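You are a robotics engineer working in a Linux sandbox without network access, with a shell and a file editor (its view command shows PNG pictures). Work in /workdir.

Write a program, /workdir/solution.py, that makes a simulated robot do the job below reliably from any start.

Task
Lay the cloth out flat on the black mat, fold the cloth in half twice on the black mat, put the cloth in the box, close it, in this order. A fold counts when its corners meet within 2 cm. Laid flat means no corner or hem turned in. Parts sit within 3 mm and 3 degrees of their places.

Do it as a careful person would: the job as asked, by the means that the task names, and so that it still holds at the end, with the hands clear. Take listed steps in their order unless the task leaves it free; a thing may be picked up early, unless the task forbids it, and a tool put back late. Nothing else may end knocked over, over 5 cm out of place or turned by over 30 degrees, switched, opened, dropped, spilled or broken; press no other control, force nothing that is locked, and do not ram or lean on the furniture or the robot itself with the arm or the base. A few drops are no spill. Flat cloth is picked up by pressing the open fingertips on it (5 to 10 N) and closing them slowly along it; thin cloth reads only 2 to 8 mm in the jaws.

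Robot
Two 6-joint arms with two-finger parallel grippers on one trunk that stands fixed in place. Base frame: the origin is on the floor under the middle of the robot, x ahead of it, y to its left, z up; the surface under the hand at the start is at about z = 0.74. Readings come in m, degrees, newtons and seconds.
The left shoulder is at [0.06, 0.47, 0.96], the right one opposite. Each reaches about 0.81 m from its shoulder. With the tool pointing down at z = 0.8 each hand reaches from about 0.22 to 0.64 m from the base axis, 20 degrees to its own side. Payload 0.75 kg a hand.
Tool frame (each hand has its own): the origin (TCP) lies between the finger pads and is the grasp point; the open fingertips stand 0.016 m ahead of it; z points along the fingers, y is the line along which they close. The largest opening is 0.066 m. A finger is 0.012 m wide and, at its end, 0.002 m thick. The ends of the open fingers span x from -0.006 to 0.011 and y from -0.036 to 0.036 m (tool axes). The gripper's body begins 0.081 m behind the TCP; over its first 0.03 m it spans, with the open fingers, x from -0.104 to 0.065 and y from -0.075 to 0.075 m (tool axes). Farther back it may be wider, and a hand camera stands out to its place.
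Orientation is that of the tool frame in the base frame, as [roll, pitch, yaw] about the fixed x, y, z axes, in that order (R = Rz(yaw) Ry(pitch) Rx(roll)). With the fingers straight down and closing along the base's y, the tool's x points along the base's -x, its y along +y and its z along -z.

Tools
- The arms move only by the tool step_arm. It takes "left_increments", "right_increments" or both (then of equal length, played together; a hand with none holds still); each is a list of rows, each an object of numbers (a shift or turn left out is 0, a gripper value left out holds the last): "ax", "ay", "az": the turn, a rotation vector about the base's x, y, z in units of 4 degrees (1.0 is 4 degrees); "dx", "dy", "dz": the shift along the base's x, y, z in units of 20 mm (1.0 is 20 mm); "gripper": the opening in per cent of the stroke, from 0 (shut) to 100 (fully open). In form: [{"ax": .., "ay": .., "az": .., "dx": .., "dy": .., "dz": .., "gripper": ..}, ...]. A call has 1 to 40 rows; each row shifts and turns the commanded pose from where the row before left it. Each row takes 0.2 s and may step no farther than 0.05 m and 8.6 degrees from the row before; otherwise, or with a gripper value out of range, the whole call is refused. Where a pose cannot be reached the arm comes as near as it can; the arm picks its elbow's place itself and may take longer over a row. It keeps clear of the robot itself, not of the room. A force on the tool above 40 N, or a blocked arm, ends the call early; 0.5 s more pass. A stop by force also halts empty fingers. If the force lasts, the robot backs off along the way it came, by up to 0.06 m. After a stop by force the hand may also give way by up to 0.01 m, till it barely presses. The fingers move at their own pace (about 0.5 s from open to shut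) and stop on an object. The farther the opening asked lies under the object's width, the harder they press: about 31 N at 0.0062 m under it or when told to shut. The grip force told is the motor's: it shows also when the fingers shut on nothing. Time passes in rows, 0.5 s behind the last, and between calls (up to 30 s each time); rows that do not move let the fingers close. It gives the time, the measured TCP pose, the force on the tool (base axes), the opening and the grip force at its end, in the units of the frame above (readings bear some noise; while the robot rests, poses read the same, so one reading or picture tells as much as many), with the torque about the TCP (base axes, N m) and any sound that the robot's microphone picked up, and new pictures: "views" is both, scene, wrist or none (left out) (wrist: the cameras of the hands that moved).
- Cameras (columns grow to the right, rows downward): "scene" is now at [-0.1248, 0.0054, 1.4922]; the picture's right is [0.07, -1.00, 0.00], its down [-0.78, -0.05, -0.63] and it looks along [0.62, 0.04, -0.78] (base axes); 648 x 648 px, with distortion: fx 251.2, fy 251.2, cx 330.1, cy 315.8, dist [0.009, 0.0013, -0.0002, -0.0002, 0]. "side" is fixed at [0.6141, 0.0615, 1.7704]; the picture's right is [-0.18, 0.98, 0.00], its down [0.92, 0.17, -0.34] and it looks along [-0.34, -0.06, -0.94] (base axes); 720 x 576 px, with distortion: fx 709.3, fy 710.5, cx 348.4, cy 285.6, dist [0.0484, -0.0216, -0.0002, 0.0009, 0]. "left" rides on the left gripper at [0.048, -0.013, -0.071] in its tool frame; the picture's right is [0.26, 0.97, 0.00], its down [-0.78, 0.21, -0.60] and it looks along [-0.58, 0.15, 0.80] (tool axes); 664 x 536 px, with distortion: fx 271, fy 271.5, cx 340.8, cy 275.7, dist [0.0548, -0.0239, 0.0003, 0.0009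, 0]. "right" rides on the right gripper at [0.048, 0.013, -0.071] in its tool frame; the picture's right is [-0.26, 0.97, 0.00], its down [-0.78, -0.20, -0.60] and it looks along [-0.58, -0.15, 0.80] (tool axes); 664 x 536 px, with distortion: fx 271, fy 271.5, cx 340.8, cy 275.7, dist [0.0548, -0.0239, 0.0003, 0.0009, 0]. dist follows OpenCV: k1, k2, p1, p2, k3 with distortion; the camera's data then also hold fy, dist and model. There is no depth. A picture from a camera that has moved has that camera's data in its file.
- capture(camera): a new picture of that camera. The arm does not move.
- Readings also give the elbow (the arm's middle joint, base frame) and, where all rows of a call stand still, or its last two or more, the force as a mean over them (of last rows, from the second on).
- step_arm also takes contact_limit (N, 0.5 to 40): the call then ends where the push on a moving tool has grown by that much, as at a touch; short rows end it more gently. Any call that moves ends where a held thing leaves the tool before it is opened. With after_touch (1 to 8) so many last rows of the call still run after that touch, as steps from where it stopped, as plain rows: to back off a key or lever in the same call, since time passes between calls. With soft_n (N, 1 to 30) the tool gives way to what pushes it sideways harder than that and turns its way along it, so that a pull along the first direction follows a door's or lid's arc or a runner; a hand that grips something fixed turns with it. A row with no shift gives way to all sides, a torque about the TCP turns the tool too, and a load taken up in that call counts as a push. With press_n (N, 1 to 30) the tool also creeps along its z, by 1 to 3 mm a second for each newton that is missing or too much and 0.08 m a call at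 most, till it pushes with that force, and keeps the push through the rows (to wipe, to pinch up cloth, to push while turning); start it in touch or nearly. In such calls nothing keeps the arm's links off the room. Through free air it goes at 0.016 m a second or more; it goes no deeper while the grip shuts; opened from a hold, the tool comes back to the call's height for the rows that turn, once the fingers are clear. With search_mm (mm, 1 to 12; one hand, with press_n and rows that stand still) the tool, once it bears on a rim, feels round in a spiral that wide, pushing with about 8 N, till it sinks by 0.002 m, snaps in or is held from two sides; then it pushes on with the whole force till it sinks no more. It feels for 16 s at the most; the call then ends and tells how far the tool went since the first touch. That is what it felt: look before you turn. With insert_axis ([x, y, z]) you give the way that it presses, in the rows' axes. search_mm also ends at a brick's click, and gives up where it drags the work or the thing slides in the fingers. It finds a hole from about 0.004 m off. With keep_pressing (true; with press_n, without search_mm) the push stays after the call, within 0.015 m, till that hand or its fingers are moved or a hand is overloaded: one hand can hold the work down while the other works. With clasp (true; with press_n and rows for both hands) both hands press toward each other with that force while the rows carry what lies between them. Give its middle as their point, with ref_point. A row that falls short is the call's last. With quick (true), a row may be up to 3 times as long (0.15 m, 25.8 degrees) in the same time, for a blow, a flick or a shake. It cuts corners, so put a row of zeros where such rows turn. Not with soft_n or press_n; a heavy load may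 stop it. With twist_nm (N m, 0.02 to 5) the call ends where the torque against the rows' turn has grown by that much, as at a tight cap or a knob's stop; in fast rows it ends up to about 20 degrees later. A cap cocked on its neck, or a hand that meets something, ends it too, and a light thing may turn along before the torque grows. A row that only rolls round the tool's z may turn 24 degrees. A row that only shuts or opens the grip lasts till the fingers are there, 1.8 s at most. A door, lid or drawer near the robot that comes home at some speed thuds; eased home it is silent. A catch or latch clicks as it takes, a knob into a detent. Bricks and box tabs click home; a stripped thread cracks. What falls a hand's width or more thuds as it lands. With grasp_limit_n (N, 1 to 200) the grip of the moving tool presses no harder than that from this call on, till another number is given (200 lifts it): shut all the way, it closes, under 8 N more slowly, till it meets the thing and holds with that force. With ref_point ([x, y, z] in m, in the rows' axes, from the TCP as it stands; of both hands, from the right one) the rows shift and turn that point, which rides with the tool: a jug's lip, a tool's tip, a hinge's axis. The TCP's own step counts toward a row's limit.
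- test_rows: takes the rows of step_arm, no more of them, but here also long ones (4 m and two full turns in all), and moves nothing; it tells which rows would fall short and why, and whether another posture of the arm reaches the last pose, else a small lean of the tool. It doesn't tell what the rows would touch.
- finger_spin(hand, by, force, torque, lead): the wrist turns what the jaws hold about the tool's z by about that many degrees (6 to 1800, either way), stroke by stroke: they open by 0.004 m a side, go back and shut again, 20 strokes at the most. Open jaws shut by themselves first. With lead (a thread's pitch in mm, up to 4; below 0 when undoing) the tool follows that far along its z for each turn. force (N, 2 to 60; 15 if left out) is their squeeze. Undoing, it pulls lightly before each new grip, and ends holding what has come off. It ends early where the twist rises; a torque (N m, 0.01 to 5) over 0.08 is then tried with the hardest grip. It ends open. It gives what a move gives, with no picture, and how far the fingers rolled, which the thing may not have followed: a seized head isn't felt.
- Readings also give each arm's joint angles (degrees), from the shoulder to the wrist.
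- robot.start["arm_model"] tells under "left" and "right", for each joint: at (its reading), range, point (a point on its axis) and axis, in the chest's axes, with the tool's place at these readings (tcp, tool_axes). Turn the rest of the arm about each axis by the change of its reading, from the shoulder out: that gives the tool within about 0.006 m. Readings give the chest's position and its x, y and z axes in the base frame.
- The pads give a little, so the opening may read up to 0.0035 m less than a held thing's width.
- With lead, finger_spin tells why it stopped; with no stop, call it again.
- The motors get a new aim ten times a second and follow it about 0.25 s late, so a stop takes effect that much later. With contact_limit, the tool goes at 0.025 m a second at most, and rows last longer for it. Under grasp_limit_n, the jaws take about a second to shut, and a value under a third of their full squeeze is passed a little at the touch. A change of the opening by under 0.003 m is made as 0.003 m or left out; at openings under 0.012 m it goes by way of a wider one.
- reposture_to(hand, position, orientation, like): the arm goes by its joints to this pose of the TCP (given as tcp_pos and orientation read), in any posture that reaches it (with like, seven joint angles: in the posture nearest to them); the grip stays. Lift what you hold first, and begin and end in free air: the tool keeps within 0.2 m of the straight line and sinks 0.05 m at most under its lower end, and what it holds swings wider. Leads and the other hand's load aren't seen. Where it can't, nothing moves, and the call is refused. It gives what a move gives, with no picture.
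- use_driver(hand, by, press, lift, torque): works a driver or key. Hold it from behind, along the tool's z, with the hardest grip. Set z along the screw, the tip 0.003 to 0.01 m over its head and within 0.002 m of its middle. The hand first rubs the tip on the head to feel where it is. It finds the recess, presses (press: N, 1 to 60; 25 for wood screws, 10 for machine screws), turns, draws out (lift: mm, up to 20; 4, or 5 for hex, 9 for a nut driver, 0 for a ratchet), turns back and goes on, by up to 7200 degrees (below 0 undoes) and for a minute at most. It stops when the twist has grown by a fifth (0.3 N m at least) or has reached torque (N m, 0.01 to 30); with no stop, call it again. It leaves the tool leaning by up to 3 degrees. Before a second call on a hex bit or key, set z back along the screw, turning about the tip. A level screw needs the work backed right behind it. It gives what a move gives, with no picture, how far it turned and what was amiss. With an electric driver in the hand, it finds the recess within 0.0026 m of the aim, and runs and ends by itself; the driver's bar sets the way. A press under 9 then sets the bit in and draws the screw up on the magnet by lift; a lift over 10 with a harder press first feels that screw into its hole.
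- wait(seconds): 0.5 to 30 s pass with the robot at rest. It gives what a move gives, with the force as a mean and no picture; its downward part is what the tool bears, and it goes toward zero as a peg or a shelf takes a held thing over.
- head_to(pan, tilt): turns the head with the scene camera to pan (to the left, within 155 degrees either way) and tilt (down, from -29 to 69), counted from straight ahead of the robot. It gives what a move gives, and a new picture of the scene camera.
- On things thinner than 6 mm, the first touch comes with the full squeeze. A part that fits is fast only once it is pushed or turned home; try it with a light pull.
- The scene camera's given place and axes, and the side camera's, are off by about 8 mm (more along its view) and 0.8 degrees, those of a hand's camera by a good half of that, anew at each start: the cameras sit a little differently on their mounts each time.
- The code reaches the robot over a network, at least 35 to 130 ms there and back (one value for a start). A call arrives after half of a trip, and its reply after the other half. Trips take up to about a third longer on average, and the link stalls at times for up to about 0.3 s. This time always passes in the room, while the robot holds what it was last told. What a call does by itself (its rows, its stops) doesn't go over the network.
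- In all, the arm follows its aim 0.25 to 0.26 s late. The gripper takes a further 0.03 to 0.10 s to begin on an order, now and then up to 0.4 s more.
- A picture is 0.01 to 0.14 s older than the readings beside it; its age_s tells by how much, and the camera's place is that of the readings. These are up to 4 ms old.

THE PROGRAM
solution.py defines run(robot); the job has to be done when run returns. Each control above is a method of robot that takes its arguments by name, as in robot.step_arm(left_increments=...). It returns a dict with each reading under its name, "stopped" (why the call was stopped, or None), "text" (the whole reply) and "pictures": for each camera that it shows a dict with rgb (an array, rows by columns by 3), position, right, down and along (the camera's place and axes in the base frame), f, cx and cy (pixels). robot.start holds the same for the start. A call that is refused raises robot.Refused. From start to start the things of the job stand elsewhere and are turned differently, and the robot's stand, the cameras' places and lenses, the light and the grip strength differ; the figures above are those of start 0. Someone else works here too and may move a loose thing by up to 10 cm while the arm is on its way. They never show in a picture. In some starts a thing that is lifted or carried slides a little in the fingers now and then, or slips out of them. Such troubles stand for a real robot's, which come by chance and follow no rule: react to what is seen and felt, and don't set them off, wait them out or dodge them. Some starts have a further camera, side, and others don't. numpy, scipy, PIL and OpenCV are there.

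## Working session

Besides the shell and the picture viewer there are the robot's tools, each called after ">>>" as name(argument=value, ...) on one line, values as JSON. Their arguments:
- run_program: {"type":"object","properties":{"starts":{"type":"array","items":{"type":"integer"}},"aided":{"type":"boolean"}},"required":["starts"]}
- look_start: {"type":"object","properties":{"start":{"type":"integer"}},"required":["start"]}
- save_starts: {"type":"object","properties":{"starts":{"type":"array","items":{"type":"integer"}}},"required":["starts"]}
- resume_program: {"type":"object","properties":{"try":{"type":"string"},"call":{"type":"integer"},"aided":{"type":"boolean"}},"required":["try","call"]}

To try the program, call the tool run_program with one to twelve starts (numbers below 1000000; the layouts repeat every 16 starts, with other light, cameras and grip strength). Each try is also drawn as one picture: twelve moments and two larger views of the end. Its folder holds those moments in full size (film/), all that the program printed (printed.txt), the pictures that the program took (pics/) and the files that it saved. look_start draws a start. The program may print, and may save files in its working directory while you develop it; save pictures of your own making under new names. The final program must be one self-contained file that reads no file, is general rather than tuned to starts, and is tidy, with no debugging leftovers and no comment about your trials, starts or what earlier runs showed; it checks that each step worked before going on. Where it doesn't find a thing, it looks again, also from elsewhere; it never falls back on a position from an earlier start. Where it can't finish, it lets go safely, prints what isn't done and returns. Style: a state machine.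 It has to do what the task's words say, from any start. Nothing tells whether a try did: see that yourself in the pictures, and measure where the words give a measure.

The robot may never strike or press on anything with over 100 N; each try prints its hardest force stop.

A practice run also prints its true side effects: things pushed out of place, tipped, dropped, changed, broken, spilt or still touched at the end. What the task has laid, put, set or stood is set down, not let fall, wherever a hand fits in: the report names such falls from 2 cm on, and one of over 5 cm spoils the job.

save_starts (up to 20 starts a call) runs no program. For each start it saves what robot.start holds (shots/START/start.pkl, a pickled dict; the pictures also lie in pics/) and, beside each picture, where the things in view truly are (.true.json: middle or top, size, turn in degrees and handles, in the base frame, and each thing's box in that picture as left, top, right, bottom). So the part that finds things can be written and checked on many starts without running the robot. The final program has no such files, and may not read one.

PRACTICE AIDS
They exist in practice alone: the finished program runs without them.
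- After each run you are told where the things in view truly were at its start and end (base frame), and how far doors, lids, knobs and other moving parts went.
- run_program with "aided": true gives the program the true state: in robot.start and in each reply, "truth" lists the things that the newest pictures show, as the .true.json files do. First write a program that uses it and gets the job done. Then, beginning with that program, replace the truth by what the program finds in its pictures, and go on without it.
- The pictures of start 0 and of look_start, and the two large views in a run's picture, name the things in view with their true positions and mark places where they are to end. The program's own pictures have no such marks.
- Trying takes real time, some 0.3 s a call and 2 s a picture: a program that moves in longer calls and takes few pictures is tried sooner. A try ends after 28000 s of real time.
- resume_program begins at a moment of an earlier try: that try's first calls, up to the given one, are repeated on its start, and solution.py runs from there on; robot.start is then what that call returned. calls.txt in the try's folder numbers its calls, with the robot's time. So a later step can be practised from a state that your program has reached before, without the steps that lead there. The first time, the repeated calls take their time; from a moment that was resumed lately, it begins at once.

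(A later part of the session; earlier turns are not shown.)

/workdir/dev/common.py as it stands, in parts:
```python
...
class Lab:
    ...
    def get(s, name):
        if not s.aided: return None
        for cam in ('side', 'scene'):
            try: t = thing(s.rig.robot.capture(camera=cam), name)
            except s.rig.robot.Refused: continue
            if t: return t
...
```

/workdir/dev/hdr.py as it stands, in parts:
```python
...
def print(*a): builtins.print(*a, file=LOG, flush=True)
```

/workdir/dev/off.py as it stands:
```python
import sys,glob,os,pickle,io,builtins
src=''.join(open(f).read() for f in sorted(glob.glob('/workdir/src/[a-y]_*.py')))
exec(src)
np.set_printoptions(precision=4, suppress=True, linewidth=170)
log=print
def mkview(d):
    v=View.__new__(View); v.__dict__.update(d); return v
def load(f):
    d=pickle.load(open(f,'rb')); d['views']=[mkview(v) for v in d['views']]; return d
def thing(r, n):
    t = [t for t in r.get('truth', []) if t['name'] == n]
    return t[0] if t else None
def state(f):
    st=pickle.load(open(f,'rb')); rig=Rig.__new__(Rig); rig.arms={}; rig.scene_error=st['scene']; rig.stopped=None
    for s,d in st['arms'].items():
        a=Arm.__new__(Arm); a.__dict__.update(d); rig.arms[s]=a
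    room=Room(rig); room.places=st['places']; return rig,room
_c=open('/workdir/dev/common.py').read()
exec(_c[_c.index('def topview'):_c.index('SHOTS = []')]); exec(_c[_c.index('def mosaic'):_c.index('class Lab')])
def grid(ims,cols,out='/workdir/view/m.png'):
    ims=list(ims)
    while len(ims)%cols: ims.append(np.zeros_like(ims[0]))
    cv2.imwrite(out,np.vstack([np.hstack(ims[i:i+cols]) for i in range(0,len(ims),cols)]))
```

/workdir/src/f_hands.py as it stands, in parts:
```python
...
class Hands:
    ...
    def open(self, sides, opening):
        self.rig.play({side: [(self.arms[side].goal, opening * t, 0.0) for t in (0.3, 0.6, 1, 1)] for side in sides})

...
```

```bash
cd /workdir && cat src/e_sight.py
```

```text
# ---------------------------------------------------------------- the cloth in pictures

def yellowness(view):
    """Above zero on the cloth, below zero elsewhere."""
    if not hasattr(view, "yellow"):
        red, green, blue = cv2.GaussianBlur(balanced(view), (0, 0), 0.7).transpose(2, 0, 1)
        strength = red - blue - 0.25 * red - 0.28
        hue = 8.0 * (green - blue - 0.6 * (red - blue))
        view.yellow = np.clip(np.minimum(strength, hue), -0.5, 0.5)
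    return view.yellow


class Outline:
    """The cloth's outline on the mat: what every view that sees a spot takes for cloth."""
    CELL = 0.002
    ORIGIN = np.array([0.14, -0.64])
    SHAPE = (360, 630)

    def __init__(self, views, height=0.002):
        cells = np.indices(self.SHAPE).reshape(2, -1).T
        points = np.c_[self.ORIGIN + cells * self.CELL, np.full(len(cells), TABLE + height)]
        score = np.full(len(cells), np.inf)
        for view in views:
            values, seen = sample(view, yellowness(view), points)
            score = np.where(seen, np.minimum(score, values), score)
        self.views = views
        self.seen = np.isfinite(score).reshape(self.SHAPE)
        mask = ndimage.binary_closing(self.seen & (score.reshape(self.SHAPE) > 0), iterations=1)
        labels, count = ndimage.label(mask)
        self.mask = ndimage.binary_fill_holes(labels == 1 + np.argmax(np.bincount(labels.ravel(), minlength=2)[1:]))
        self.area = float(self.mask.sum()) * self.CELL ** 2
        self.points = self.ORIGIN + np.argwhere(self.mask) * self.CELL
        self.middle = self.points.mean(0) if self.area else None
        self.rim = self.trace_rim() if self.area else None

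    def cells(self, points):
        return tuple(np.clip(np.round((points - self.ORIGIN) / self.CELL).astype(int), 0, np.array(self.SHAPE) - 1).T)

    def seen_at(self, points):
        return self.seen[self.cells(points)]

    def covers(self, points):
        return self.mask[self.cells(points)]

    def nearest(self, point):
        return self.rim[np.linalg.norm(self.rim - point, axis=1).argmin()]

    def trace_rim(self):
        """The outline as points one cell apart, counter-clockwise."""
        rim = max(cv2.findContours(self.mask.astype(np.uint8), cv2.RETR_EXTERNAL, cv2.CHAIN_APPROX_NONE)[0], key=len)
        rim = ndimage.gaussian_filter1d(self.ORIGIN + rim[:, 0, ::-1] * self.CELL, 1.0, axis=0, mode="wrap")
        closed = np.vstack([rim, rim[:1]])
        way = np.r_[0, np.cumsum(np.linalg.norm(np.diff(closed, axis=0), axis=1))]
        steps = np.arange(0, max(way[-1], self.CELL), self.CELL)
        rim = np.c_[np.interp(steps, way, closed[:, 0]), np.interp(steps, way, closed[:, 1])]
        return rim if (rim[:, 0] * np.roll(rim[:, 1], -1) - rim[:, 1] * np.roll(rim[:, 0], -1)).sum() > 0 else rim[::-1]

    def angles(self, span):
        """The inner angle at each rim point between the points `span` before and behind it."""
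        k = round(span / self.CELL)
        ahead, back = np.roll(self.rim, -k, axis=0) - self.rim, np.roll(self.rim, k, axis=0) - self.rim
        start = np.degrees(np.arctan2(ahead[:, 1], ahead[:, 0]))
        angle = (np.degrees(np.arctan2(back[:, 1], back[:, 0])) - start) % 360
        return angle, start + angle / 2

    def tips(self):
        """Places where the outline sticks out, each with how little it looks like a free corner."""
        (fine, _), (middle, inward), (wide, _) = self.angles(0.010), self.angles(0.026), self.angles(0.046)
        sharp = 0.6 * fine + 0.4 * middle
        found = []
        for i in np.flatnonzero((sharp == ndimage.minimum_filter1d(sharp, 25, mode="wrap")) & (middle < 150)):
            bow = 0.0
            for way in (1, -1):
                side = self.rim[(i + way * np.arange(2, 24)) % len(self.rim)]
                bow += np.abs((side - side[0]) @ across(unit(side[-1] - side[0]))).max()
            doubt = abs(middle[i] - 88) / 25 + abs(wide[i] - 85) / 30 + max(0.0, fine[i] - 105) / 15 + bow / 0.008
            found.append(Tip(self.rim[i], -direction(inward[i]), doubt))
        return sorted(found, key=lambda tip: tip.doubt)

    def corners(self):
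        """Where the lines of the four edges meet: near left, near right, far right, far left."""
        corners = cv2.boxPoints(cv2.minAreaRect(self.points.astype(np.float32))).astype(float)
        for reach in (0.03, 0.012, 0.006):
            lines = []
            for a, b in zip(corners, np.roll(corners, -1, axis=0)):
                u = unit(b - a)
                share = (self.rim - a) @ u / max(norm(b - a), 1e-6)
                edge = self.rim[(np.abs(share - 0.5) < 0.35) & (np.abs((self.rim - a) @ across(u)) < reach)]
                line = cv2.fitLine(edge.astype(np.float32), cv2.DIST_HUBER, 0.002, 1e-4, 1e-4).ravel() if len(edge) > 5 else np.r_[u, a]
                lines.append(line.astype(float) if abs(line[:2] @ u) > 0.9 else np.r_[u, a])
            corners = np.array([a[2:] + a[:2] * np.linalg.lstsq(np.c_[a[:2], -b[:2]], b[2:] - a[2:], rcond=None)[0][0]
                                for a, b in zip(np.roll(lines, 1, axis=0), lines)])
        if across(corners[1] - corners[0]) @ (corners[2] - corners[1]) < 0:
            corners = corners[::-1]
        return np.roll(corners, -int(np.argmin((corners + np.roll(corners, -1, axis=0))[:, 0])), axis=0)


class Square:
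    """An outline measured as a four-sided shape."""

    def __init__(self, outline):
        self.corners = corners = outline.corners()
        self.middle = corners.mean(0)
        self.sides = np.linalg.norm(np.roll(corners, -1, axis=0) - corners, axis=1)         # near, right, far, left
        self.outward = np.array([unit(unit(c - a) + unit(c - b)) for a, c, b in zip(np.roll(corners, 1, axis=0), corners, np.roll(corners, -1, axis=0))])
        self.skew = abs(norm(corners[0] - corners[2]) - norm(corners[1] - corners[3]))
        self.share = outline.area / CLOTH ** 2
        self.blunt = np.array([norm(outline.nearest(corner) - corner) for corner in corners])
        ring = corners.astype(np.float32)
        inner = outline.rim[np.linalg.norm(outline.rim[:, None] - corners, axis=2).min(1) > 0.05]
        self.ragged = max((abs(cv2.pointPolygonTest(ring, tuple(map(float, point)), True)) for point in inner[::2]), default=1.0)
        log('SQUARE', (self.sides * 1000).round(), 'skew %.0f share %.3f ragged %.0f' % (self.skew * 1000, self.share, self.ragged * 1000), 'blunt', (self.blunt * 1000).round())  #dev

    def lies_open(self):
        """Whether no more is amiss than the tips of the corners."""
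        return self.share > 0.925 and self.sides.min() > 0.292 and self.ragged < 0.016 and self.blunt.max() < 0.038

    def unevenness(self):
        """Up to 1 for a cloth that lies flat, with no corner or hem turned in."""
        return max((1.005 - self.share) / 0.035, (CLOTH - self.sides.min()) / 0.013, self.skew / 0.025,
                   self.ragged / 0.012, self.blunt.max() / 0.015)

    def strip_error(self):
        """By how much the corners miss each other if this is the cloth folded once, its hems near."""
        if not 0.45 < self.share < 0.56 or self.sides[0] < 0.29:
            return math.inf
        return math.hypot(max(0.0, self.sides[0] - CLOTH), 2 * max(0.0, self.sides[1::2].max() - CLOTH / 2 - 0.003))

    def packet_error(self):
        """The same for the cloth folded twice."""
        if not 0.21 < self.share < 0.31:
            return math.inf
        return 2 * math.hypot(*(max(0.0, self.sides[k::2].max() - CLOTH / 2 - 0.002) for k in (0, 1)))


class Tip:
    """A place where the outline sticks out."""

    def __init__(self, point, outward, doubt):
        self.point, self.outward, self.doubt = point, outward, doubt


# ---------------------------------------------------------------- looking round

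class Eyes:
    """Takes the cameras to where they see a thing, and keeps the room's places up to date."""
    HEAD = (0.0, 45.0)

    def __init__(self, rig, room):
        self.rig, self.room = rig, room
        self.excess = {}          # how much higher than expected box and lid seemed when they were last found

    def viewpoint(self, side, target, distance, roll=0.0, least=0, beyond=-1.0):
        """The most upright free pose that shows the target from at least `beyond` to the hand's own side."""
        for lean in range(least, 70, 4):
            pose = self.rig.viewpoint(side, target, distance, lean, roll)
            if self.rig.arms[side].margin(*pose) > 2.0 and self.room.clearance(*pose) > 0.02 and pose[0][1] * SIGN[side] > beyond:
                return pose
        return None

    def views_from(self, poses):
        poses = {side: pose for side, pose in poses.items() if pose}
        if poses:
            self.rig.swing(poses, rest=2)
        return [self.rig.look(side) for side in poses]

    def turn_head(self, pan, tilt):
        self.rig.take(self.rig.robot.head_to(pan=pan, tilt=tilt))

    def lookouts(self):
        """Views of the whole table: from the head first, then from elsewhere."""
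        self.rig.park(opening=0.0)
        yield self.rig.look("scene")
        for pan in (25.0, -25.0):
            self.turn_head(pan, self.HEAD[1] + 8.0)
            view = self.rig.look("scene")
            self.turn_head(*self.HEAD)
            yield view
        for y in (0.35, 0.12):
            yield from self.views_from({side: self.viewpoint(side, at_height((0.48, y * SIGN[side]), TABLE), 0.45, beyond=0.12) for side in SIDES})

    def search(self, kind, foot=TABLE):
        """Rough place of the lid or the box."""
        for view in self.lookouts():
            place = search_block(view, kind, foot)
            if place is not None:
                place, agreeing = fit_place([view], kind, place, (8, 4) if view.q is None else (30, 12, 5), foot)
                if agreeing:
                    return place
        raise Trouble("the %s is nowhere to be seen" % kind)

    def survey(self):
        """Finds box and lid, and calibrates arms and cameras on their outlines."""
        rig = self.rig
        self.turn_head(*self.HEAD)
        for _ in range(3):
            places = {kind: self.search(kind) for kind in NEAREST_HAND}
            targets = {side: at_height(places[kind], TABLE + 0.02) for kind, side in NEAREST_HAND.items()}
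            kinds = {side: kind for kind, side in NEAREST_HAND.items()}
            scene = rig.look("scene")
            sightings = [(kind, scene) for kind in places]
            for distance, lean, roll in ((0.42, 35, 0), (0.34, 20, 65), (0.30, -8, 40), (0.36, 5, -20), (0.33, 20, -70), (0.27, 10, 0)):
                poses = {side: self.viewpoint(side, targets[side], distance, roll * SIGN[side], lean) for side in SIDES}
                sightings += [(kinds[view.name], view) for view in self.views_from(poses)]
            for side in SIDES:
                rig.park()
                for distance, roll in ((0.36, 0), (0.32, 50), (0.32, -50)):
                    pose = self.viewpoint(side, targets[OTHER[side]], distance, roll)
                    sightings += [(kinds[OTHER[side]], view) for view in self.views_from({side: pose})]
            rig.park()
            places, agrees = calibrate(rig, sightings, places)
            log('SURVEY', places, np.array(agrees) * 1)  #dev
            own = [[agree for (kind, view), agree in zip(sightings, agrees) if view.name == side and kind == kinds[side]] for side in SIDES]
            if all(agrees[:2]) and all(len(flags) >= 4 and sum(flags) >= len(flags) - 1 for flags in own):
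                self.room.places = places
                return
        raise Trouble("the cameras do not agree on box and lid")

    def find(self, kind, side, foot=TABLE):
        """Place of the lid (with its handle's heading) or the box, as this hand's camera sees it."""
        place = self.room.places[kind]
        for attempt in range(4):
            if attempt:
                place = self.search(kind, foot)
            self.rig.park([OTHER[side]])
            views = []
            for distance, roll in ((0.33, 40.0), (0.30, -30.0)):
                views += self.views_from({side: self.viewpoint(side, at_height(place, foot + 0.02), distance, roll + 10.0 * attempt)})
            if not views:
                continue
            place, agreeing = fit_place(views, kind, place, (16, 7, 4), foot)
            log('FIND', kind, side, place, agreeing)  #dev
            if agreeing >= 38 * len(views):
                if kind == "lid":
                    place[2] = handle_heading(views, place, foot)
                self.room.places[kind] = place
                self.excess[kind] = fit_height(views, kind, place, foot)
                log('  HEIGHT', kind, round(1000 * self.excess[kind], 1))  #dev
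                return place
        raise Trouble("the %s cannot be made out" % kind)

    def watch(self, view):
        """Notices in a view of the head where box or lid have been moved."""
        for kind, place in self.room.places.items():
            if view.q is None and fit_place([view], kind, place, (4,))[1] < 25:
                found = search_block(view, kind)
                log('WATCH', kind, place, found)  #dev
                if found is not None:
                    found, agreeing = fit_place([view], kind, found, (8, 4))
                    self.room.places[kind] = found if agreeing >= 20 else place

    def glance(self):
        """Takes the hands out of the way and brings the places of box and lid up to date."""
        self.watch(next(self.lookouts()))

    def lid_on_box(self):
        """Whether the head sees the lid on top of the box, seated or not."""
        view, box = next(self.lookouts()), self.room.places["box"]
        place = search_block(view, "lid", TABLE + SEAT)
        if place is None or norm(place[:2] - box[:2]) > 0.09:
            return False
        self.room.places["lid"] = fit_place([view], "lid", place, (8, 4), TABLE + SEAT)[0]
        return True

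    def contents(self):
        """The spots (x, y) of the box's floor that cloth covers, and how much cloth shows at or beyond its rim (square metres)."""
        box, cell = self.room.places["box"], 0.003
        self.rig.park(["right"])
        views = []
        for roll in (40.0, -40.0):
            views += self.views_from({"left": self.viewpoint("left", at_height(box, TABLE + 0.03), 0.42, roll)})
        if not views:
            raise Trouble("the box cannot be looked into")
        grid = np.mgrid[-0.2:0.2:cell, -0.2:0.2:cell].reshape(2, -1).T
        points, radius = box[:2] + grid @ rot_z(box[2])[:2, :2].T, np.abs(grid).max(1)

        def shown(z):
            samples = [sample(view, yellowness(view), np.c_[points, np.full(len(points), z)]) for view in views]
            return np.any([seen & (values > 0.05) for values, seen in samples], axis=0)

        JOB.box_shot(views)  #dev
        return points[shown(TABLE + 0.008) & (radius < BOX_HALF)], cell ** 2 * (shown(TABLE + BOX_HEIGHT) & (radius > BOX_HALF - 0.007)).sum()

    def cloth(self, height=0.002):
        """The cloth's outline, from two to four views of the hands' cameras."""
        for view in self.lookouts():
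            rough = Outline([view], 0.01)
            if rough.area > 0.004:
                self.watch(view)
                break
        else:
            raise Trouble("the cloth is nowhere to be seen")
        low, high = rough.points.min(0), rough.points.max(0)
        middle, reach = (low + high) / 2, max(0.04, (high[0] - low[0]) / 2 - 0.07)
        views = []
        for ahead in (-reach - 0.02, reach - 0.02) if norm(high - low) > 0.26 or rough.area < 0.02 else (-0.05,):
            poses = {}
            for side in SIDES:
                target = at_height(middle + [ahead, 0.03 * SIGN[side]], TABLE)
                roll = 0.8 * heading(target - self.rig.arms[side].shoulder)
                poses[side] = self.viewpoint(side, target, 0.42, roll, beyond=middle[1] * SIGN[side] + 0.11)
            views += self.views_from(poses)
        outline = Outline(views, height)
        if (outline.seen_at(rough.points)).mean() < 0.99:
            outline = Outline(views + [view], height)
        if outline.area < 0.003:
            raise Trouble("the cloth cannot be made out")
        JOB.record(outline)  #dev
        return outline
```

```bash
cd /workdir && cat dev/tuck.py && cat dev/hdr.py | head -5; cat dev/mk.sh; cat dev/lab.py | head -150
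```

```text
exec(open('/workdir/dev/off.py').read())
log=lambda *a: None
import sys
from multiprocessing import Pool
def one(f):
    d=pickle.load(open(f,'rb'))
    if not d['truth'] or d['truth']['lies_open']<0.9 or d['text']!='spread': return []
    views=[]
    for w in d['views']:
        v=View.__new__(View); v.__dict__.update(w); views.append(v)
    o=Outline(views); sq=Square(o); oc=np.array(d['truth']['own_corners']); out=[]
    if not sq.lies_open(): return []
    for k in range(4):
        i=int(np.linalg.norm(oc[:,:2]-sq.corners[k],axis=1).argmin()); c=sq.corners[k]; u=sq.outward[k]
        g=np.stack(np.meshgrid(np.arange(-0.05,0.015,0.0005),np.arange(-0.04,0.04,0.0005),indexing='ij'),-1)
        P=np.c_[(c+g[...,:1]*u+g[...,1:]*across(u)).reshape(-1,2),np.full(g[...,0].size,TABLE+0.002)]
        ims=[]
        for v in views:
            val,seen=sample(v,yellowness(v),P); rgb,_=sample(v,v.rgb,P)
            if seen.mean()>0.97: ims.append((norm(v.C[:2]-c),val.reshape(g.shape[:2]).astype(np.float16),rgb.reshape(*g.shape[:2],3).astype(np.uint8)))
        out.append(dict(f=f,k=k,inn=(c-oc[i,:2])@u,lat=(c-oc[i,:2])@across(u),z=oc[i,2]-TABLE,b=sq.blunt[k],ims=sorted(ims,key=lambda t:t[0]),depth=-np.linalg.norm(o.rim-oc[i,:2],axis=1).min()))
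    return out
if __name__=='__main__':
    with Pool(2) as p: R=sum(p.map(one,sorted(glob.glob('runs/079_*/snap*.pkl')+glob.glob('runs/085_*/snap*.pkl'))),[])
    pickle.dump(R,open('/tmp/tuck.pkl','wb')); print(len(R))
import builtins
LOG = open("log.txt", "w")
def print(*a): builtins.print(*a, file=LOG, flush=True)
#!/bin/bash
cd /workdir; cat src/[a-y]_*.py dev/devhdr.py dev/common.py "$@" > solution.py; python3 -m py_compile solution.py && echo built
def mosaic(views,c,half=0.21,px=420,z=0.743):
    g=np.stack(np.meshgrid(np.linspace(half,-half,px),np.linspace(half,-half,px),indexing='ij'),-1).reshape(-1,2)+c
    P=np.c_[g,np.full(len(g),z)]; best=np.full(len(g),1e9); out=np.zeros((len(g),3))
    for v in views:
        im=balanced(v); val,seen=sample(v,im,P); gain=2.9/np.median(im[yellowness(v)>0.3][:,0]) if (yellowness(v)>0.3).sum()>50 else 1
        cost=np.linalg.norm(P[:,:2]-v.C[:2],axis=1)+(5 if v.name=='scene' else 0); cost[~seen]=1e9
        k=cost<best; out[k]=val[k]*gain; best[k]=cost[k]
    return np.clip(out*72,0,255).reshape(px,px,3)[...,::-1].astype(np.uint8).copy(), lambda p:(int((half-(p[1]-c[1]))/(2*half)*px),int((half-(p[0]-c[0]))/(2*half)*px))

class Lab:
    def __init__(s, rig, room):
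        s.rig, s.room, s.h = rig, room, Hands(rig, room); s.n = 0
    def truth(s, text=''):
        for cam in ('side', 'scene'):
            try: t = thing(s.rig.robot.capture(camera=cam), 'cloth')
            except s.rig.robot.Refused: continue
            if t: break
        s.t = t; s.oc = oc = np.array(t['own_corners'])
        log('TRUTH', text, 't=%.0f' % s.rig.reply['time'], 'open', t['lies_open'], 'top', t['top_z'], t['own_corners'], 'sides', [round(norm(oc[i] - oc[i - 1]), 3) for i in range(4)], 'max', round(max(norm(a - b) for a in oc for b in oc), 3))
        return oc
    def view_pose(s, side, target, dist, roll=0, beside=None, least=0):
        for l in range(least, 70, 4):
            pose = s.rig.viewpoint(side, at_height(target, TABLE), dist, l, roll)
            if s.rig.arms[side].margin(*pose) > 2 and s.room.clearance(*pose) > 0.02 and pose[0][1] * SIGN[side] > (beside if beside is not None else -9): return pose
        return None
    def snap(s, text, half=0.2):
        rig = s.rig; rig.park(); oc = s.truth(text); c = np.array(s.t['centre'][:2])
        views = []
        for dx in ((-0.10, 0.06) if s.t['lies_open'] > 0.40 else (-0.05,)):
            poses = {}
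            for side in SIDES:
                t = c + [dx, 0.03 * SIGN[side]]
                poses[side] = s.view_pose(side, t, 0.42, heading(t - rig.arms[side].shoulder[:2]) * 0.8, beside=c[1] * SIGN[side] + 0.11)
            poses = {k: p for k, p in poses.items() if p}
            rig.swing(poses, rest=1); views += [rig.look(side) for side in poses]
        s.n += 1
        pickle.dump(dict(views=[{k: v for k, v in w.__dict__.items() if k not in ('relative', 'yellow')} for w in views], truth=s.t, places=s.room.places), open('snap%02d.pkl' % s.n, 'wb'))
        im, px = mosaic(views, c, half, 480)
        for i, p in enumerate(oc): cv2.circle(im, px(p), 2, (0, 0, 255), -1); cv2.putText(im, str(i), (px(p)[0] + 4 + 9 * (i % 2), px(p)[1] + 12 * (i // 2)), 0, 0.45, (255, 255, 255), 1)
        shot(im, '%s %.2f' % (text, s.t['lies_open'])); s.views = views
        return oc
    def side_shot(s, text):
        shot(s.rig.look('scene').rgb[130:430, 190:490, ::-1].repeat(2, 0).repeat(2, 1), text)
    def ordered(s):
        """near-left, near-right, far-right, far-left"""
        oc = s.oc[:, :2]
        k = int(np.argmin([(oc[i] + oc[i - 1])[0] for i in range(4)])); idx = [(k - 1) % 4, k, (k + 1) % 4, (k + 2) % 4]
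        if oc[idx[0], 1] < oc[idx[1], 1]: idx = [idx[1], idx[0], idx[3], idx[2]]
        return oc[idx]
    def lane(s, span):
        return min(0.0, square(s.room.places['box'], BOX_HALF)[:, 1].min() - 0.075 - span / 2)
    def upright(s, side, tip, opening=0.0):
        return s.room.pose(side, np.asarray(tip, float), s.h.closing[side], opening) or s.h.carrying(side, tip)

def quad(o):
    c = o.corners(); log('QUAD', c.round(3).tolist(), [round(norm(c[i] - c[i - 1]), 3) for i in range(4)]); return c

def _cu(s, side, text):
    v = s.rig.look(side); u = v.project(s.h.tip(side))[0].astype(int)
    shot(cv2.resize(v.rgb[u[1] - 150:u[1] + 150, u[0] - 150:u[0] + 150, ::-1], None, fx=1.5, fy=1.5), text)
Lab.close_up = _cu

def _near(s, p, text, side='left'):
    s.rig.park([OTHER[side]]); pose = s.view_pose(side, p, 0.2); s.rig.swing({side: pose}, rest=2); v = s.rig.look(side)
    im = topview(v, p, 0.06, 480, 0.746)
    for i, q in enumerate(s.oc):
        u = v.on_plane(v.project(q), 0.746)[0][:2]; x = (int((0.06 - (u[1] - p[1])) * 4000), int((0.06 - (u[0] - p[0])) * 4000))
        cv2.circle(im, x, 2, (0, 0, 255), -1); cv2.putText(im, str(i), (x[0] + 4, x[1]), 0, 0.5, (255, 255, 255), 1)
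    shot(im, text)
Lab.near = _near
```

```bash
cd /workdir && cat > dev/tuck2.py <<'EOF'
import pickle, numpy as np, cv2
R=pickle.load(open('/tmp/tuck.pkl','rb'))
a=np.arange(-0.05,0.015,0.0005); l=np.arange(-0.04,0.04,0.0005)
rows=[]
for r in R:
    if not r['ims']: continue
    m=np.min([im[1].astype(np.float32) for im in r['ims']],0)>0
    w=m.sum(1)*0.5
    ok=np.flatnonzero(w>0)
    top=ok.max()
    ws=[w[max(0,top-int(d*2))] for d in (2,3,4,6,8)]
    rows.append((r['inn']*1000,r['lat']*1000,r['z']*1000,r['b']*1000,-a[top]*1000,*ws,len(r['ims']),r['depth']*1000))
rows=np.array(rows); idx=np.argsort(-rows[:,0])
np.set_printoptions(suppress=True,linewidth=150,precision=1)
print('inn lat z blunt top w2 w3 w4 w6 w8 n depth')
for i in idx[:75]: print(rows[i])
print('rest'); rest=rows[idx[75:]]; print(np.percentile(rest,[5,25,50,75,95,100],axis=0))
EOF
python3 dev/tuck2.py
```

```text
inn lat z blunt top w2 w3 w4 w6 w8 n depth
[ 41.5  -4.6   1.   20.5  19.5  46.   49.   50.5  54.   57.    2.  -20.5]
[ 40.8  -2.6   1.   23.9  21.   47.5  53.   55.5  60.   64.    2.  -17. ]
[ 39.2   5.6   9.   20.3  19.   29.   38.5  50.5  56.   60.5   2.  -17.1]
[ 37.8 -11.2   1.   20.4  19.5  33.5  47.5  50.5  54.5  58.    2.  -17.3]
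[ 37.4  -7.9   1.   20.3  19.   32.5  47.   49.5  54.   57.5   2.  -17.5]
[ 36.6 -10.2   1.   19.6  19.   40.   48.5  51.   54.5  58.5   2.  -16.6]
[ 35.8 -12.7   1.   21.2  19.   22.5  27.5  37.   50.5  55.    2.  -16. ]
[ 33.2   2.5   1.   16.2  13.   17.5  22.   29.5  49.   52.5   2.  -16.4]
[ 32.1 -12.    1.   18.9  16.   18.5  22.   26.5  42.   52.5   2.  -14.7]
[ 31.8 -11.3   1.   22.1  17.5  10.5  14.   20.5  41.5  54.    2.  -11.6]
[30.9 -4.8 13.  23.8 19.5 25.  34.  48.  52.5 56.5  2.  -7.3]
[29.8  1.2  1.  19.  15.5 16.5 20.5 26.5 46.  50.5  2.  -9.5]
[ 29.5 -11.    1.   20.1  15.5   7.5   9.5  11.5  16.5  42.    2.  -10.1]
[27.3 -8.7 10.  30.1 29.5 23.5 27.5 36.  47.  60.   2.  -4.1]
[26.5 -7.4  4.  17.8 13.5 14.  17.5 20.  25.  28.5  2.  -3.6]
[ 25.9 -11.6   5.   28.2  27.   18.5  21.5  24.5  44.   49.5   2.   -3.7]
[ 25.5   7.1   1.   10.9  10.5  20.   26.5  39.   45.5  49.5   2.  -12.2]
[25.2 -1.7 22.  15.1 14.  19.5 23.  27.5 39.5 49.   2.  -8.2]
[ 25.1 -11.6   1.   20.6  17.5   8.   11.   19.5  43.   47.5   2.   -3.5]
[24.8  6.7  1.  20.1 17.5 17.  23.5 45.  50.5 55.5  2.  -5.5]
[24.  -9.9  1.  17.5 14.   7.5 14.  29.5 35.  39.5  2.  -7. ]
[ 22.6 -12.5  12.   13.1  10.5   9.5  12.   14.5  20.   25.    2.   -6.3]
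[ 22.1 -13.3   1.   12.8  11.   26.5  30.5  32.5  36.   39.    2.   -9.4]
[22.  -6.3  3.   9.9  8.   6.5  9.  11.5 16.  20.5  2.  -8.6]
[ 21.3  -4.7   1.    8.6   6.5   9.5  12.   14.5  20.   27.5   2.  -12.1]
[ 21.  -11.4   1.   17.4  14.   10.5  12.5  15.   20.   24.5   2.   -5.9]
[20.5 -1.9  1.  11.8 10.5 25.  27.  29.5 34.  37.5  2.  -8.5]
[ 20.4 -13.4  28.    8.    7.   20.5  25.   28.   33.   36.5   2.  -10. ]
[ 20.3 -12.1   1.   18.   14.5   6.5  10.   20.5  34.   39.5   2.   -1.4]
[20.3  4.3 20.   8.9  7.  13.5 17.  21.  27.5 33.   2.  -8. ]
[ 20.2 -10.8   1.   11.3   9.5  25.5  33.5  35.5  38.5  41.5   2.   -8.9]
[20.1  1.7 11.  12.  11.  31.5 33.5 35.5 39.  42.5  2.  -6.9]
[20.  -6.7  1.  17.  11.  11.  13.5 16.5 20.5 25.   2.  -3.2]
[19.7 -3.7  1.  10.6  9.5 23.5 25.5 28.  31.  35.   2.  -8.7]
[18.6 -3.7 16.  15.2 13.   7.5 11.  14.  19.  24.   2.  -3.5]
[18.5  0.2 11.  16.7 16.5 27.5 31.  33.5 39.  44.   2.  -1.9]
[18.5 -2.6 19.  17.  15.5 13.  17.  20.5 28.  46.5  2.  -1.7]
[18.4 -0.2  1.  12.3 11.5 20.  23.  26.  30.  34.   2.  -6.2]
[18.2  9.9 20.   7.2  6.5 17.  20.5 23.  28.  32.   2.  -4.8]
[18.2  4.9  1.  17.3 16.5 16.5 25.  28.  35.5 42.   2.  -1.5]
[18.1 -5.2 14.  22.1 20.   9.5 11.5 13.5 18.5 24.5  2.  -3.5]
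[17.9  1.8  3.  17.2 15.  13.  16.  18.  23.5 28.5  2.  -0.7]
[17.7 -1.9  1.  18.5 16.  22.5 36.5 42.5 49.5 55.   2.  -0.7]
[17.5  4.2 19.  10.4  9.  10.5 13.  15.5 20.5 25.5  2.  -3.3]
[17.5 -1.5  9.  20.  19.  12.5 16.5 20.5 26.5 43.   2.  -2.4]
[17.3 -2.  21.  18.8 18.5 23.5 28.  33.  40.5 46.   2.  -1.9]
[17.2 -0.5 20.   8.6  7.   9.  11.5 14.  19.  24.5  2.  -6.9]
[16.7  1.9  1.  12.5 11.5 17.5 23.  28.  36.5 42.5  2.  -4.5]
[16.7  4.8  1.  14.7 12.5 24.  28.5 30.5 35.  38.5  2.  -1.5]
[16.6  4.8  6.  20.5 19.  10.  13.  15.5 22.  28.   2.  -4.7]
[16.5  1.3 12.  10.2  9.  16.  20.  24.  29.5 34.5  2.  -6.4]
[16.   7.5  1.  14.9 12.  12.5 30.5 33.  36.5 40.5  2.  -2.7]
[15.7 -1.6  5.  18.4 17.   6.5  8.5 10.5 16.  26.5  2.  -2.9]
[15.6  8.9 13.  14.1 13.  16.  18.  20.  23.5 29.   2.  -6.3]
[15.1 -2.   1.  16.7 15.5 14.  16.5 19.5 26.5 40.   2.  -1.8]
[14.6 -1.8  7.  13.5 12.  10.  12.5 15.  21.  30.   2.  -1.3]
[14.2 -1.   1.   8.   6.5 14.5 18.5 21.5 26.5 31.5  2.  -6.3]
[14.1  3.6  1.  16.5 15.  24.5 28.  31.  35.5 40.   2.  -2.9]
[14.1  5.1  9.  14.3 13.5 11.5 14.5 17.  23.  28.   2.  -1.7]
[14.1  2.3  1.  18.7 17.5  9.  11.  14.  19.5 31.5  2.  -4.7]
[13.9  4.3 14.   9.8  8.   8.  10.  11.5 15.  19.5  2.  -0.9]
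[13.5  3.9 22.  16.9 16.  11.5 14.5 18.  25.  31.   2.  -3.8]
[ 13.4 -10.4   1.   13.5   9.   11.5  14.   24.   44.   49.5   2.   -3.2]
[13.4  2.5 14.   8.3  6.   6.   8.  10.  14.5 18.   2.  -3. ]
[13.3  7.5  1.  13.8 12.5 10.  16.5 21.5 37.5 46.5  2.  -3.7]
[12.8  0.2  7.  13.1 11.5 11.  13.5 16.  22.  27.5  2.  -0.8]
[12.8 -0.4  1.   8.1  7.  20.  23.  25.  30.  34.5  2.  -4.7]
[12.8  0.4  1.  17.6 16.   9.  11.  13.5 24.  34.5  2.  -4.8]
[12.7 -3.  18.  13.3 12.  22.5 26.5 29.5 36.5 41.5  2.  -1. ]
[12.7 -1.7 19.  14.3 13.5 20.5 25.5 30.  37.  43.5  2.  -1.5]
[12.6  7.  18.   6.2  5.  12.  15.5 18.5 24.  29.5  2.  -2.7]
[12.2 10.9  1.  17.7 17.  16.5 26.5 30.  36.5 43.5  2.  -6.8]
[12.1  0.5  1.   5.9  5.  17.5 20.5 22.5 27.  30.5  2.  -6. ]
[12.  -3.2  1.   5.5  5.  23.  26.  29.  33.  36.5  2.  -6.9]
[11.9 -2.9  5.  17.5 15.5 11.  14.  17.  23.  28.5  2.  -5.3]
rest
[[-3.7 -9.7  1.   1.  -3.7  6.5  8.5 10.5 13.8 17.3  2.  -7.5]
 [ 0.3 -2.9  1.   3.   0.5  8.5 11.  13.  17.  21.5  2.  -4.9]
 [ 3.1  1.5  2.   5.2  3.  10.  12.  14.5 19.  23.5  2.  -3. ]
 [ 6.8  5.   7.   7.2  5.5 11.  14.  16.5 22.  26.5  2.  -1.5]
 [10.1  9.8 14.  10.8  9.  17.5 20.5 23.5 28.5 33.5  2.  -0.6]
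 [11.7 23.3 27.  16.4 14.5 27.  31.  34.  40.  51.   2.  -0.1]]
```

```bash
cd /workdir && cat >> dev/tuck2.py <<'EOF'
RR=[r for r in R if r['ims']]
sel=[i for i in idx if rows[i][3]<15 and (rows[i][6]>=19 or (rows[i][11]<-7 and rows[i][0]>12))]
print(len(sel),'of',(rows[:,3]<15).sum())
ims=[]
for i in sel:
    r=RR[i]; im=r['ims'][0][2][::-1,:,::-1].copy(); im=cv2.resize(im,None,fx=1.1,fy=1.1)
    x=int((0.04-r['lat'])*2200); y=int((0.015+r['inn'])*2200); cv2.circle(im,(x,y),2,(0,0,255),-1)
    cv2.putText(im,'%d i%.0f z%.0f b%.0f w%.0f'%(len(ims),rows[i][0],rows[i][2],rows[i][3],rows[i][6]),(2,12),0,0.42,(255,255,255),1); ims.append(im)
while len(ims)%9: ims.append(np.zeros_like(ims[0]))
cv2.imwrite('view/m.png',np.vstack([np.hstack(ims[k:k+9]) for k in range(0,len(ims),9)]))
EOF
python3 dev/tuck2.py | tail -1
```

```text
35 of 264
```

View /workdir/view/m.png

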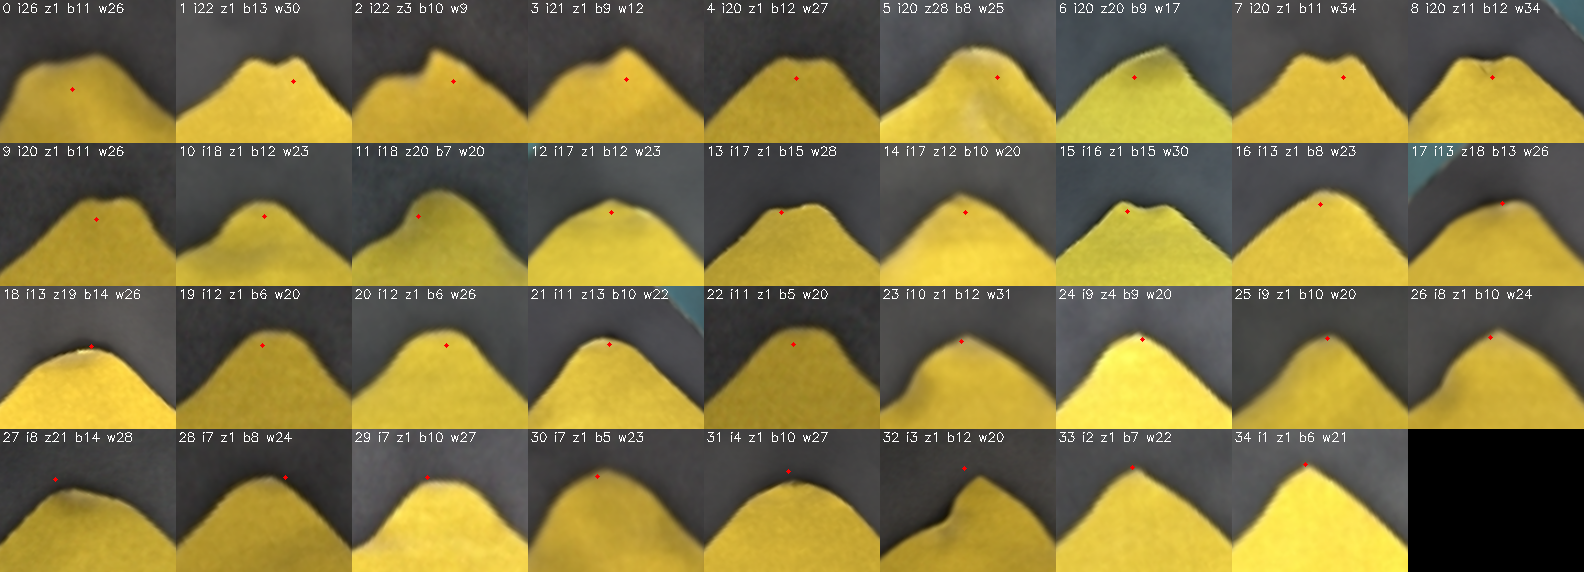

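```bash
cd /workdir && sed -i 's/out.append(dict(f=f,k=k,/out.append(dict(f=f,k=k,ch=[1000*norm(o.rim[np.argmax(o.rim@direction(heading(u)+a))]-o.rim[np.argmax(o.rim@direction(heading(u)-a))]) for a in (12,18,24,30)],/' dev/tuck.py && time python3 dev/tuck.py && cat > dev/tuck3.py <<'EOF'
import pickle, numpy as np, cv2
R=[r for r in pickle.load(open('/tmp/tuck.pkl','rb')) if r['ims'] and r['b']<0.015]
R.sort(key=lambda r:-r['ch'][2]); ims=[]
for r in R[:36]:
    im=r['ims'][0][2][::-1,:,::-1].copy(); im=cv2.resize(im,None,fx=1.1,fy=1.1)
    x=int((0.04-r['lat'])*2200); y=int((0.015+r['inn'])*2200); cv2.circle(im,(x,y),2,(0,0,255),-1)
    cv2.putText(im,'i%.0f z%.0f b%.0f d%.0f'%(r['inn']*1e3,r['z']*1e3,r['b']*1e3,r['depth']*1e3),(2,12),0,0.42,(255,255,255),1); cv2.putText(im,str([round(c) for c in r['ch']]),(2,26),0,0.42,(255,255,255),1); ims.append(im)
cv2.imwrite('view/m.png',np.vstack([np.hstack(ims[k:k+9]) for k in range(0,len(ims),9)]))
print([(round(r['inn']*1e3),round(r['z']*1e3),round(r['depth']*1e3),round(r['ch'][2])) for r in R[36:] if r['inn']>0.015])
EOF
python3 dev/tuck3.py
```

```text
308
[(18, 20, -5, 14), (17, 12, -6, 14), (16, 13, -6, 14), (20, 20, -8, 12), (23, 12, -6, 6), (18, 19, -3, 4), (17, 20, -7, 4)]
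real	0m25.019s
user	0m45.649s
sys	0m2.116s
```

View /workdir/view/m.png

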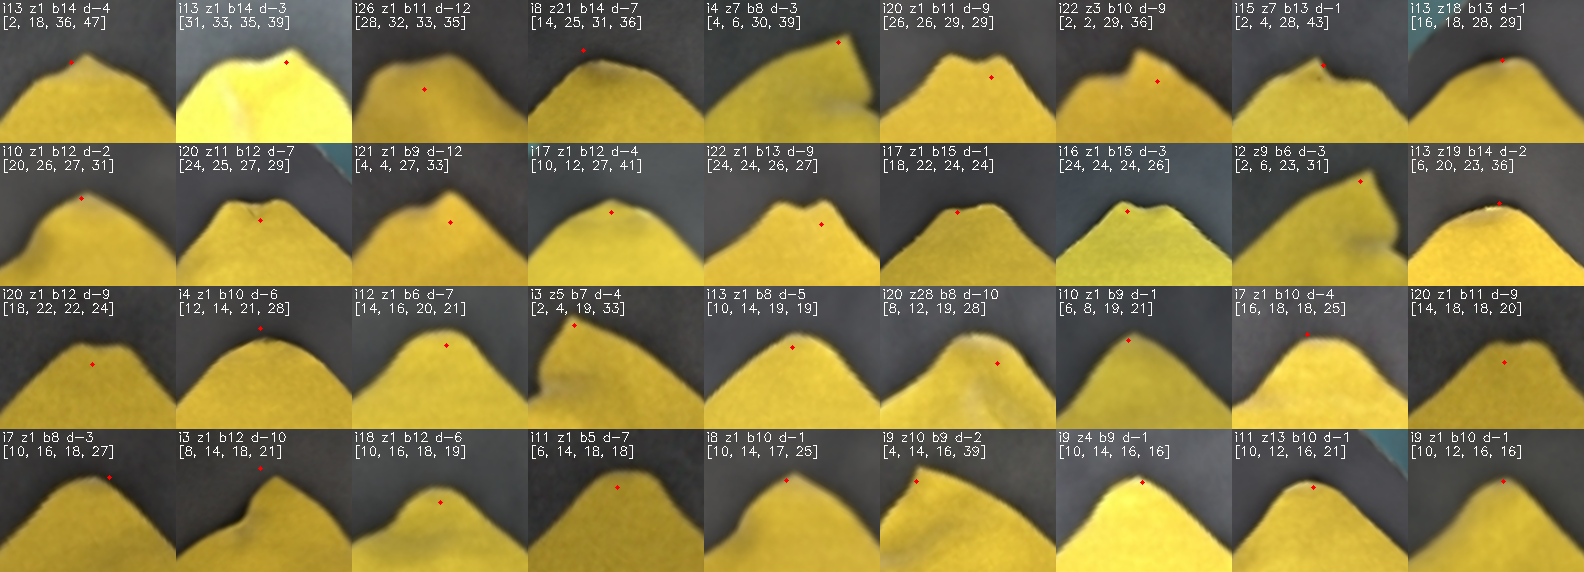

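```bash
cd /workdir && cp -r src old/src_v11 && sed -n 1,150p src/c_rigid.py && python3 - <<'EOF'
import json,glob
for s in range(16):
    for f in sorted(glob.glob('shots/%d/pics/*scene*.true.json'%s))[:1]:
        t=json.load(open(f)); t=t if isinstance(t,list) else t.get('things',t)
        print(s,[(x['name'][:9],[round(v,2) for v in (x.get('centre') or x.get('top') or x.get('middle'))[:2]],x.get('turn_deg',x.get('yaw'))) for x in t if x['name'] in('cloth box','box lid')])
EOF
```

```text
# ---------------------------------------------------------------- box and lid in pictures

def mat_colour(view):
    """Median colour of the dark, grey pixels on the table."""
    xs, ys = np.meshgrid(np.linspace(0.26, 0.8, 50), np.linspace(-0.55, 0.55, 90))
    values, seen = sample(view, view.rgb, np.c_[xs.ravel(), ys.ravel(), np.full(xs.size, TABLE)])
    values = values[seen & (values.max(1) - values.min(1) < 0.3 * values.max(1))]
    if len(values) < 20:
        return np.full(3, 70.0)
    return np.median(values[values.sum(1) <= np.percentile(values.sum(1), 45)], axis=0)


def balanced(view):
    """The picture in units of the mat's colour."""
    if not hasattr(view, "relative"):
        view.relative = (view.rgb / np.maximum(mat_colour(view), 8.0)).astype(np.float32)
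    return view.relative


def sample(view, image, points):
    """Values of the image at these points in space, and which of them are in plain view."""
    pixels = view.project(points)
    height, width = view.free.shape
    seen = ((np.asarray(points).reshape(-1, 3) - view.C) @ view.R[:, 2] > 0.02)
    seen &= (pixels > 1).all(1) & (pixels < [width - 2, height - 2]).all(1)
    pixels = np.where(seen[:, None], pixels, 0.0)
    seen &= view.free[pixels[:, 1].astype(int), pixels[:, 0].astype(int)]
    planes = [image] if image.ndim == 2 else [image[..., k] for k in range(image.shape[2])]
    values = [ndimage.map_coordinates(plane, pixels.T[::-1], order=1, output=float) for plane in planes]
    return (values[0] if image.ndim == 2 else np.stack(values, 1)), seen


def score_image(view, kind):
    """Near 1 on the lid or the box, near 0 on the mat."""
    im = balanced(view)
    if kind == "lid":
        return np.clip((im[..., 2] - np.maximum(im[..., 0], 0.8 * im[..., 1]) - 0.15) / 1.0, 0, 1.6)
    return np.clip(im.min(2) - 0.8 * (im.max(2) - im.min(2)) - 0.6, 0, 2.0)


def block(kind, place, foot=TABLE):
    """Corners of the lid's plate or of the box."""
    heights = LID_PLATE if kind == "lid" else (0.0, BOX_HEIGHT)
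    return np.array([at_height(c, foot + z) for z in heights for c in square(np.asarray(place), BOX_HALF)])


def trace(view, score, vertices, reach, pose=None):
    """Edge points near the outline of a block: (normalised point, first vertex, second vertex)."""
    C, R = view.C, view.R
    if pose is not None:
        view.C, view.R = pose
    ring = ConvexHull(view.project(vertices)).vertices
    middle = view.project(vertices.mean(0))[0]
    found = [np.zeros((0, 4))]
    offsets = np.arange(-reach, reach + 0.01, 0.5)
    smooth = cv2.GaussianBlur(np.minimum(score, 1.0) if reach > 5 else score, (0, 0), 0.6 + reach / 30)
    for a, b in zip(ring, np.roll(ring, -1)):
        upright = norm(vertices[a] - vertices[b]) < 0.1
        in_shadow = max(a, b) < 4 and norm(vertices[4] - vertices[0]) > 0.02
        if upright or in_shadow:
            continue
        along = np.linspace(0.06, 0.94, 24)[:, None]
        points = vertices[a] + (vertices[b] - vertices[a]) * along
        _, seen = sample(view, smooth, points)
        pixels = view.project(points)
        normals = np.array([unit(across(t)) for t in np.gradient(pixels, axis=0)])
        normals *= np.sign(((pixels - middle) * normals).sum(1))[:, None]
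        line = pixels[:, None] + normals[:, None] * offsets[None, :, None]
        at = [line[..., 1], line[..., 0]]
        drop = -np.gradient(ndimage.map_coordinates(smooth, at, order=1, mode="nearest"), axis=1)
        drop *= ndimage.map_coordinates(view.free.astype(np.uint8), at, order=0)
        for i in np.flatnonzero(seen):
            k = int(drop[i].argmax())
            near = slice(max(0, k - 4), k + 5)
            if drop[i, near].sum() > 0.2 and 0 < k < len(offsets) - 1:
                weights = np.maximum(drop[i, near] - 0.3 * drop[i, k], 0)
                edge = pixels[i] + normals[i] * (weights @ offsets[near] / weights.sum())
                found.append(np.r_[view.normalised(edge)[0], a, b][None])
    view.C, view.R = C, R
    return np.vstack(found)


def misfit(pose, vertices, edge, f):
    """Distances in pixels from traced edge points to the block's edges."""
    c = (vertices - pose[0]) @ pose[1]
    lines = np.cross(c[edge[:, 2].astype(int)], c[edge[:, 3].astype(int)])
    return f * ((lines[:, :2] * edge[:, :2]).sum(1) + lines[:, 2]) / np.hypot(lines[:, 0], lines[:, 1])


def lock_on(view, kind, place):
    """Traces a block's outline although the camera's pose is only roughly known."""
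    score, vertices = score_image(view, kind), block(kind, place)
    reaches = (48, 24, 10, 4) if view.q is not None else (4,)
    shift = np.zeros(6)

    def pose(x):
        return view.C + x[:3] / 1000, turn(x[3:]) @ view.R

    for reach in reaches:
        edge = trace(view, score, vertices, reach, pose(shift))
        if len(edge) < 16:
            return edge[:0]
        spread = max(0.5, reach / 8)
        shift = least_squares(lambda x: np.r_[misfit(pose(x), vertices, edge, view.f) / spread, x[:3] / 30, x[3:] / 6],
                              shift, loss="cauchy").x
    return edge[np.abs(misfit(pose(shift), vertices, edge, view.f)) < 1.2]


def fit_place(views, kind, place, reaches, foot=TABLE):
    """The place (x, y, yaw) of the lid or box that fits calibrated views, and how much of its outline agrees."""
    place = np.array(place, float)
    scores = [score_image(view, kind) for view in views]
    scale = np.array([0.001, 0.001, 0.5])

    def errors(x):
        vertices = block(kind, place + x * scale, foot)
        return np.concatenate([misfit((v.C, v.R), vertices, e, v.f) for v, e in zip(views, edges)])

    for reach in reaches:
        edges = [trace(v, s, block(kind, place, foot), reach) for v, s in zip(views, scores)]
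        if sum(map(len, edges)) < 16:
            return place, 0
        step = least_squares(lambda x: np.r_[errors(x) / max(0.5, reach / 6), x / 50], np.zeros(3), loss="cauchy").x
        good = int((np.abs(errors(step)) < 1.5).sum())
        place = place + step * scale
    return place, good


def fit_height(views, kind, place, foot):
    """By how much the lid or box at this place stands higher than on `foot`."""
    edges = [trace(view, score_image(view, kind), block(kind, place, foot), 6) for view in views]

    def errors(x):
        vertices = block(kind, place + x[:3] * [0.001, 0.001, 0.5], foot + x[3] / 1000)
        return np.concatenate([misfit((v.C, v.R), vertices, e, v.f) for v, e in zip(views, edges)] + [x / 50])

    return least_squares(errors, np.zeros(4), loss="soft_l1").x[3] / 1000


def search_block(view, kind, foot=TABLE):
    """Rough place of the lid or the box anywhere on the table, or None."""
    cell = 0.006
    xs, ys = np.meshgrid(np.arange(0.06, 0.96, cell), np.arange(-0.78, 0.78, cell), indexing="ij")
    height = foot + (LID_PLATE[1] if kind == "lid" else BOX_HEIGHT / 2)
    values, seen = sample(view, np.minimum(score_image(view, kind), 1.0), np.c_[xs.ravel(), ys.ravel(), np.full(xs.size, height)])
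    top = (values * seen).reshape(xs.shape).astype(np.float32)
    grid = np.stack(np.meshgrid(*[np.arange(-36, 37) * cell] * 2, indexing="ij"), -1)
    allowed = (xs > 0.24) & (xs < 0.78) & (np.abs(ys) < 0.58)
    best = (0.0, None)
0 [('cloth box', [0.42, 0.29], -4.0), ('box lid', [0.38, -0.25], 94.0)]
1 [('cloth box', [0.47, 0.34], 126.0), ('box lid', [0.36, -0.27], 175.0)]
2 [('cloth box', [0.41, 0.28], -42.0), ('box lid', [0.35, -0.35], -7.0)]
3 [('cloth box', [0.42, 0.31], -88.0), ('box lid', [0.48, -0.36], -97.0)]
4 [('cloth box', [0.46, 0.39], -78.0), ('box lid', [0.46, -0.33], 24.0)]
5 [('cloth box', [0.51, 0.26], 47.0), ('box lid', [0.59, -0.22], -91.0)]
6 [('cloth box', [0.4, 0.28], 45.0), ('box lid', [0.47, -0.32], -81.0)]
7 [('cloth box', [0.45, 0.23], 157.0), ('box lid', [0.44, -0.4], -180.0)]
8 [('cloth box', [0.47, 0.38], -169.0), ('box lid', [0.48, -0.31], 31.0)]
9 [('cloth box', [0.54, 0.23], -21.0), ('box lid', [0.55, -0.3], 18.0)]
10 [('cloth box', [0.57, 0.25], 179.0), ('box lid', [0.54, -0.27], 130.0)]
11 [('cloth box', [0.38, 0.29], 126.0), ('box lid', [0.38, -0.42], 22.0)]
12 [('cloth box', [0.46, 0.26], 119.0), ('box lid', [0.53, -0.33], 142.0)]
13 [('cloth box', [0.52, 0.27], -167.0), ('box lid', [0.63, -0.27], 101.0)]
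14 [('cloth box', [0.55, 0.22], -100.0), ('box lid', [0.34, -0.36], -68.0)]
15 [('cloth box', [0.53, 0.29], -71.0), ('box lid', [0.38, -0.36], -40.0)]
```

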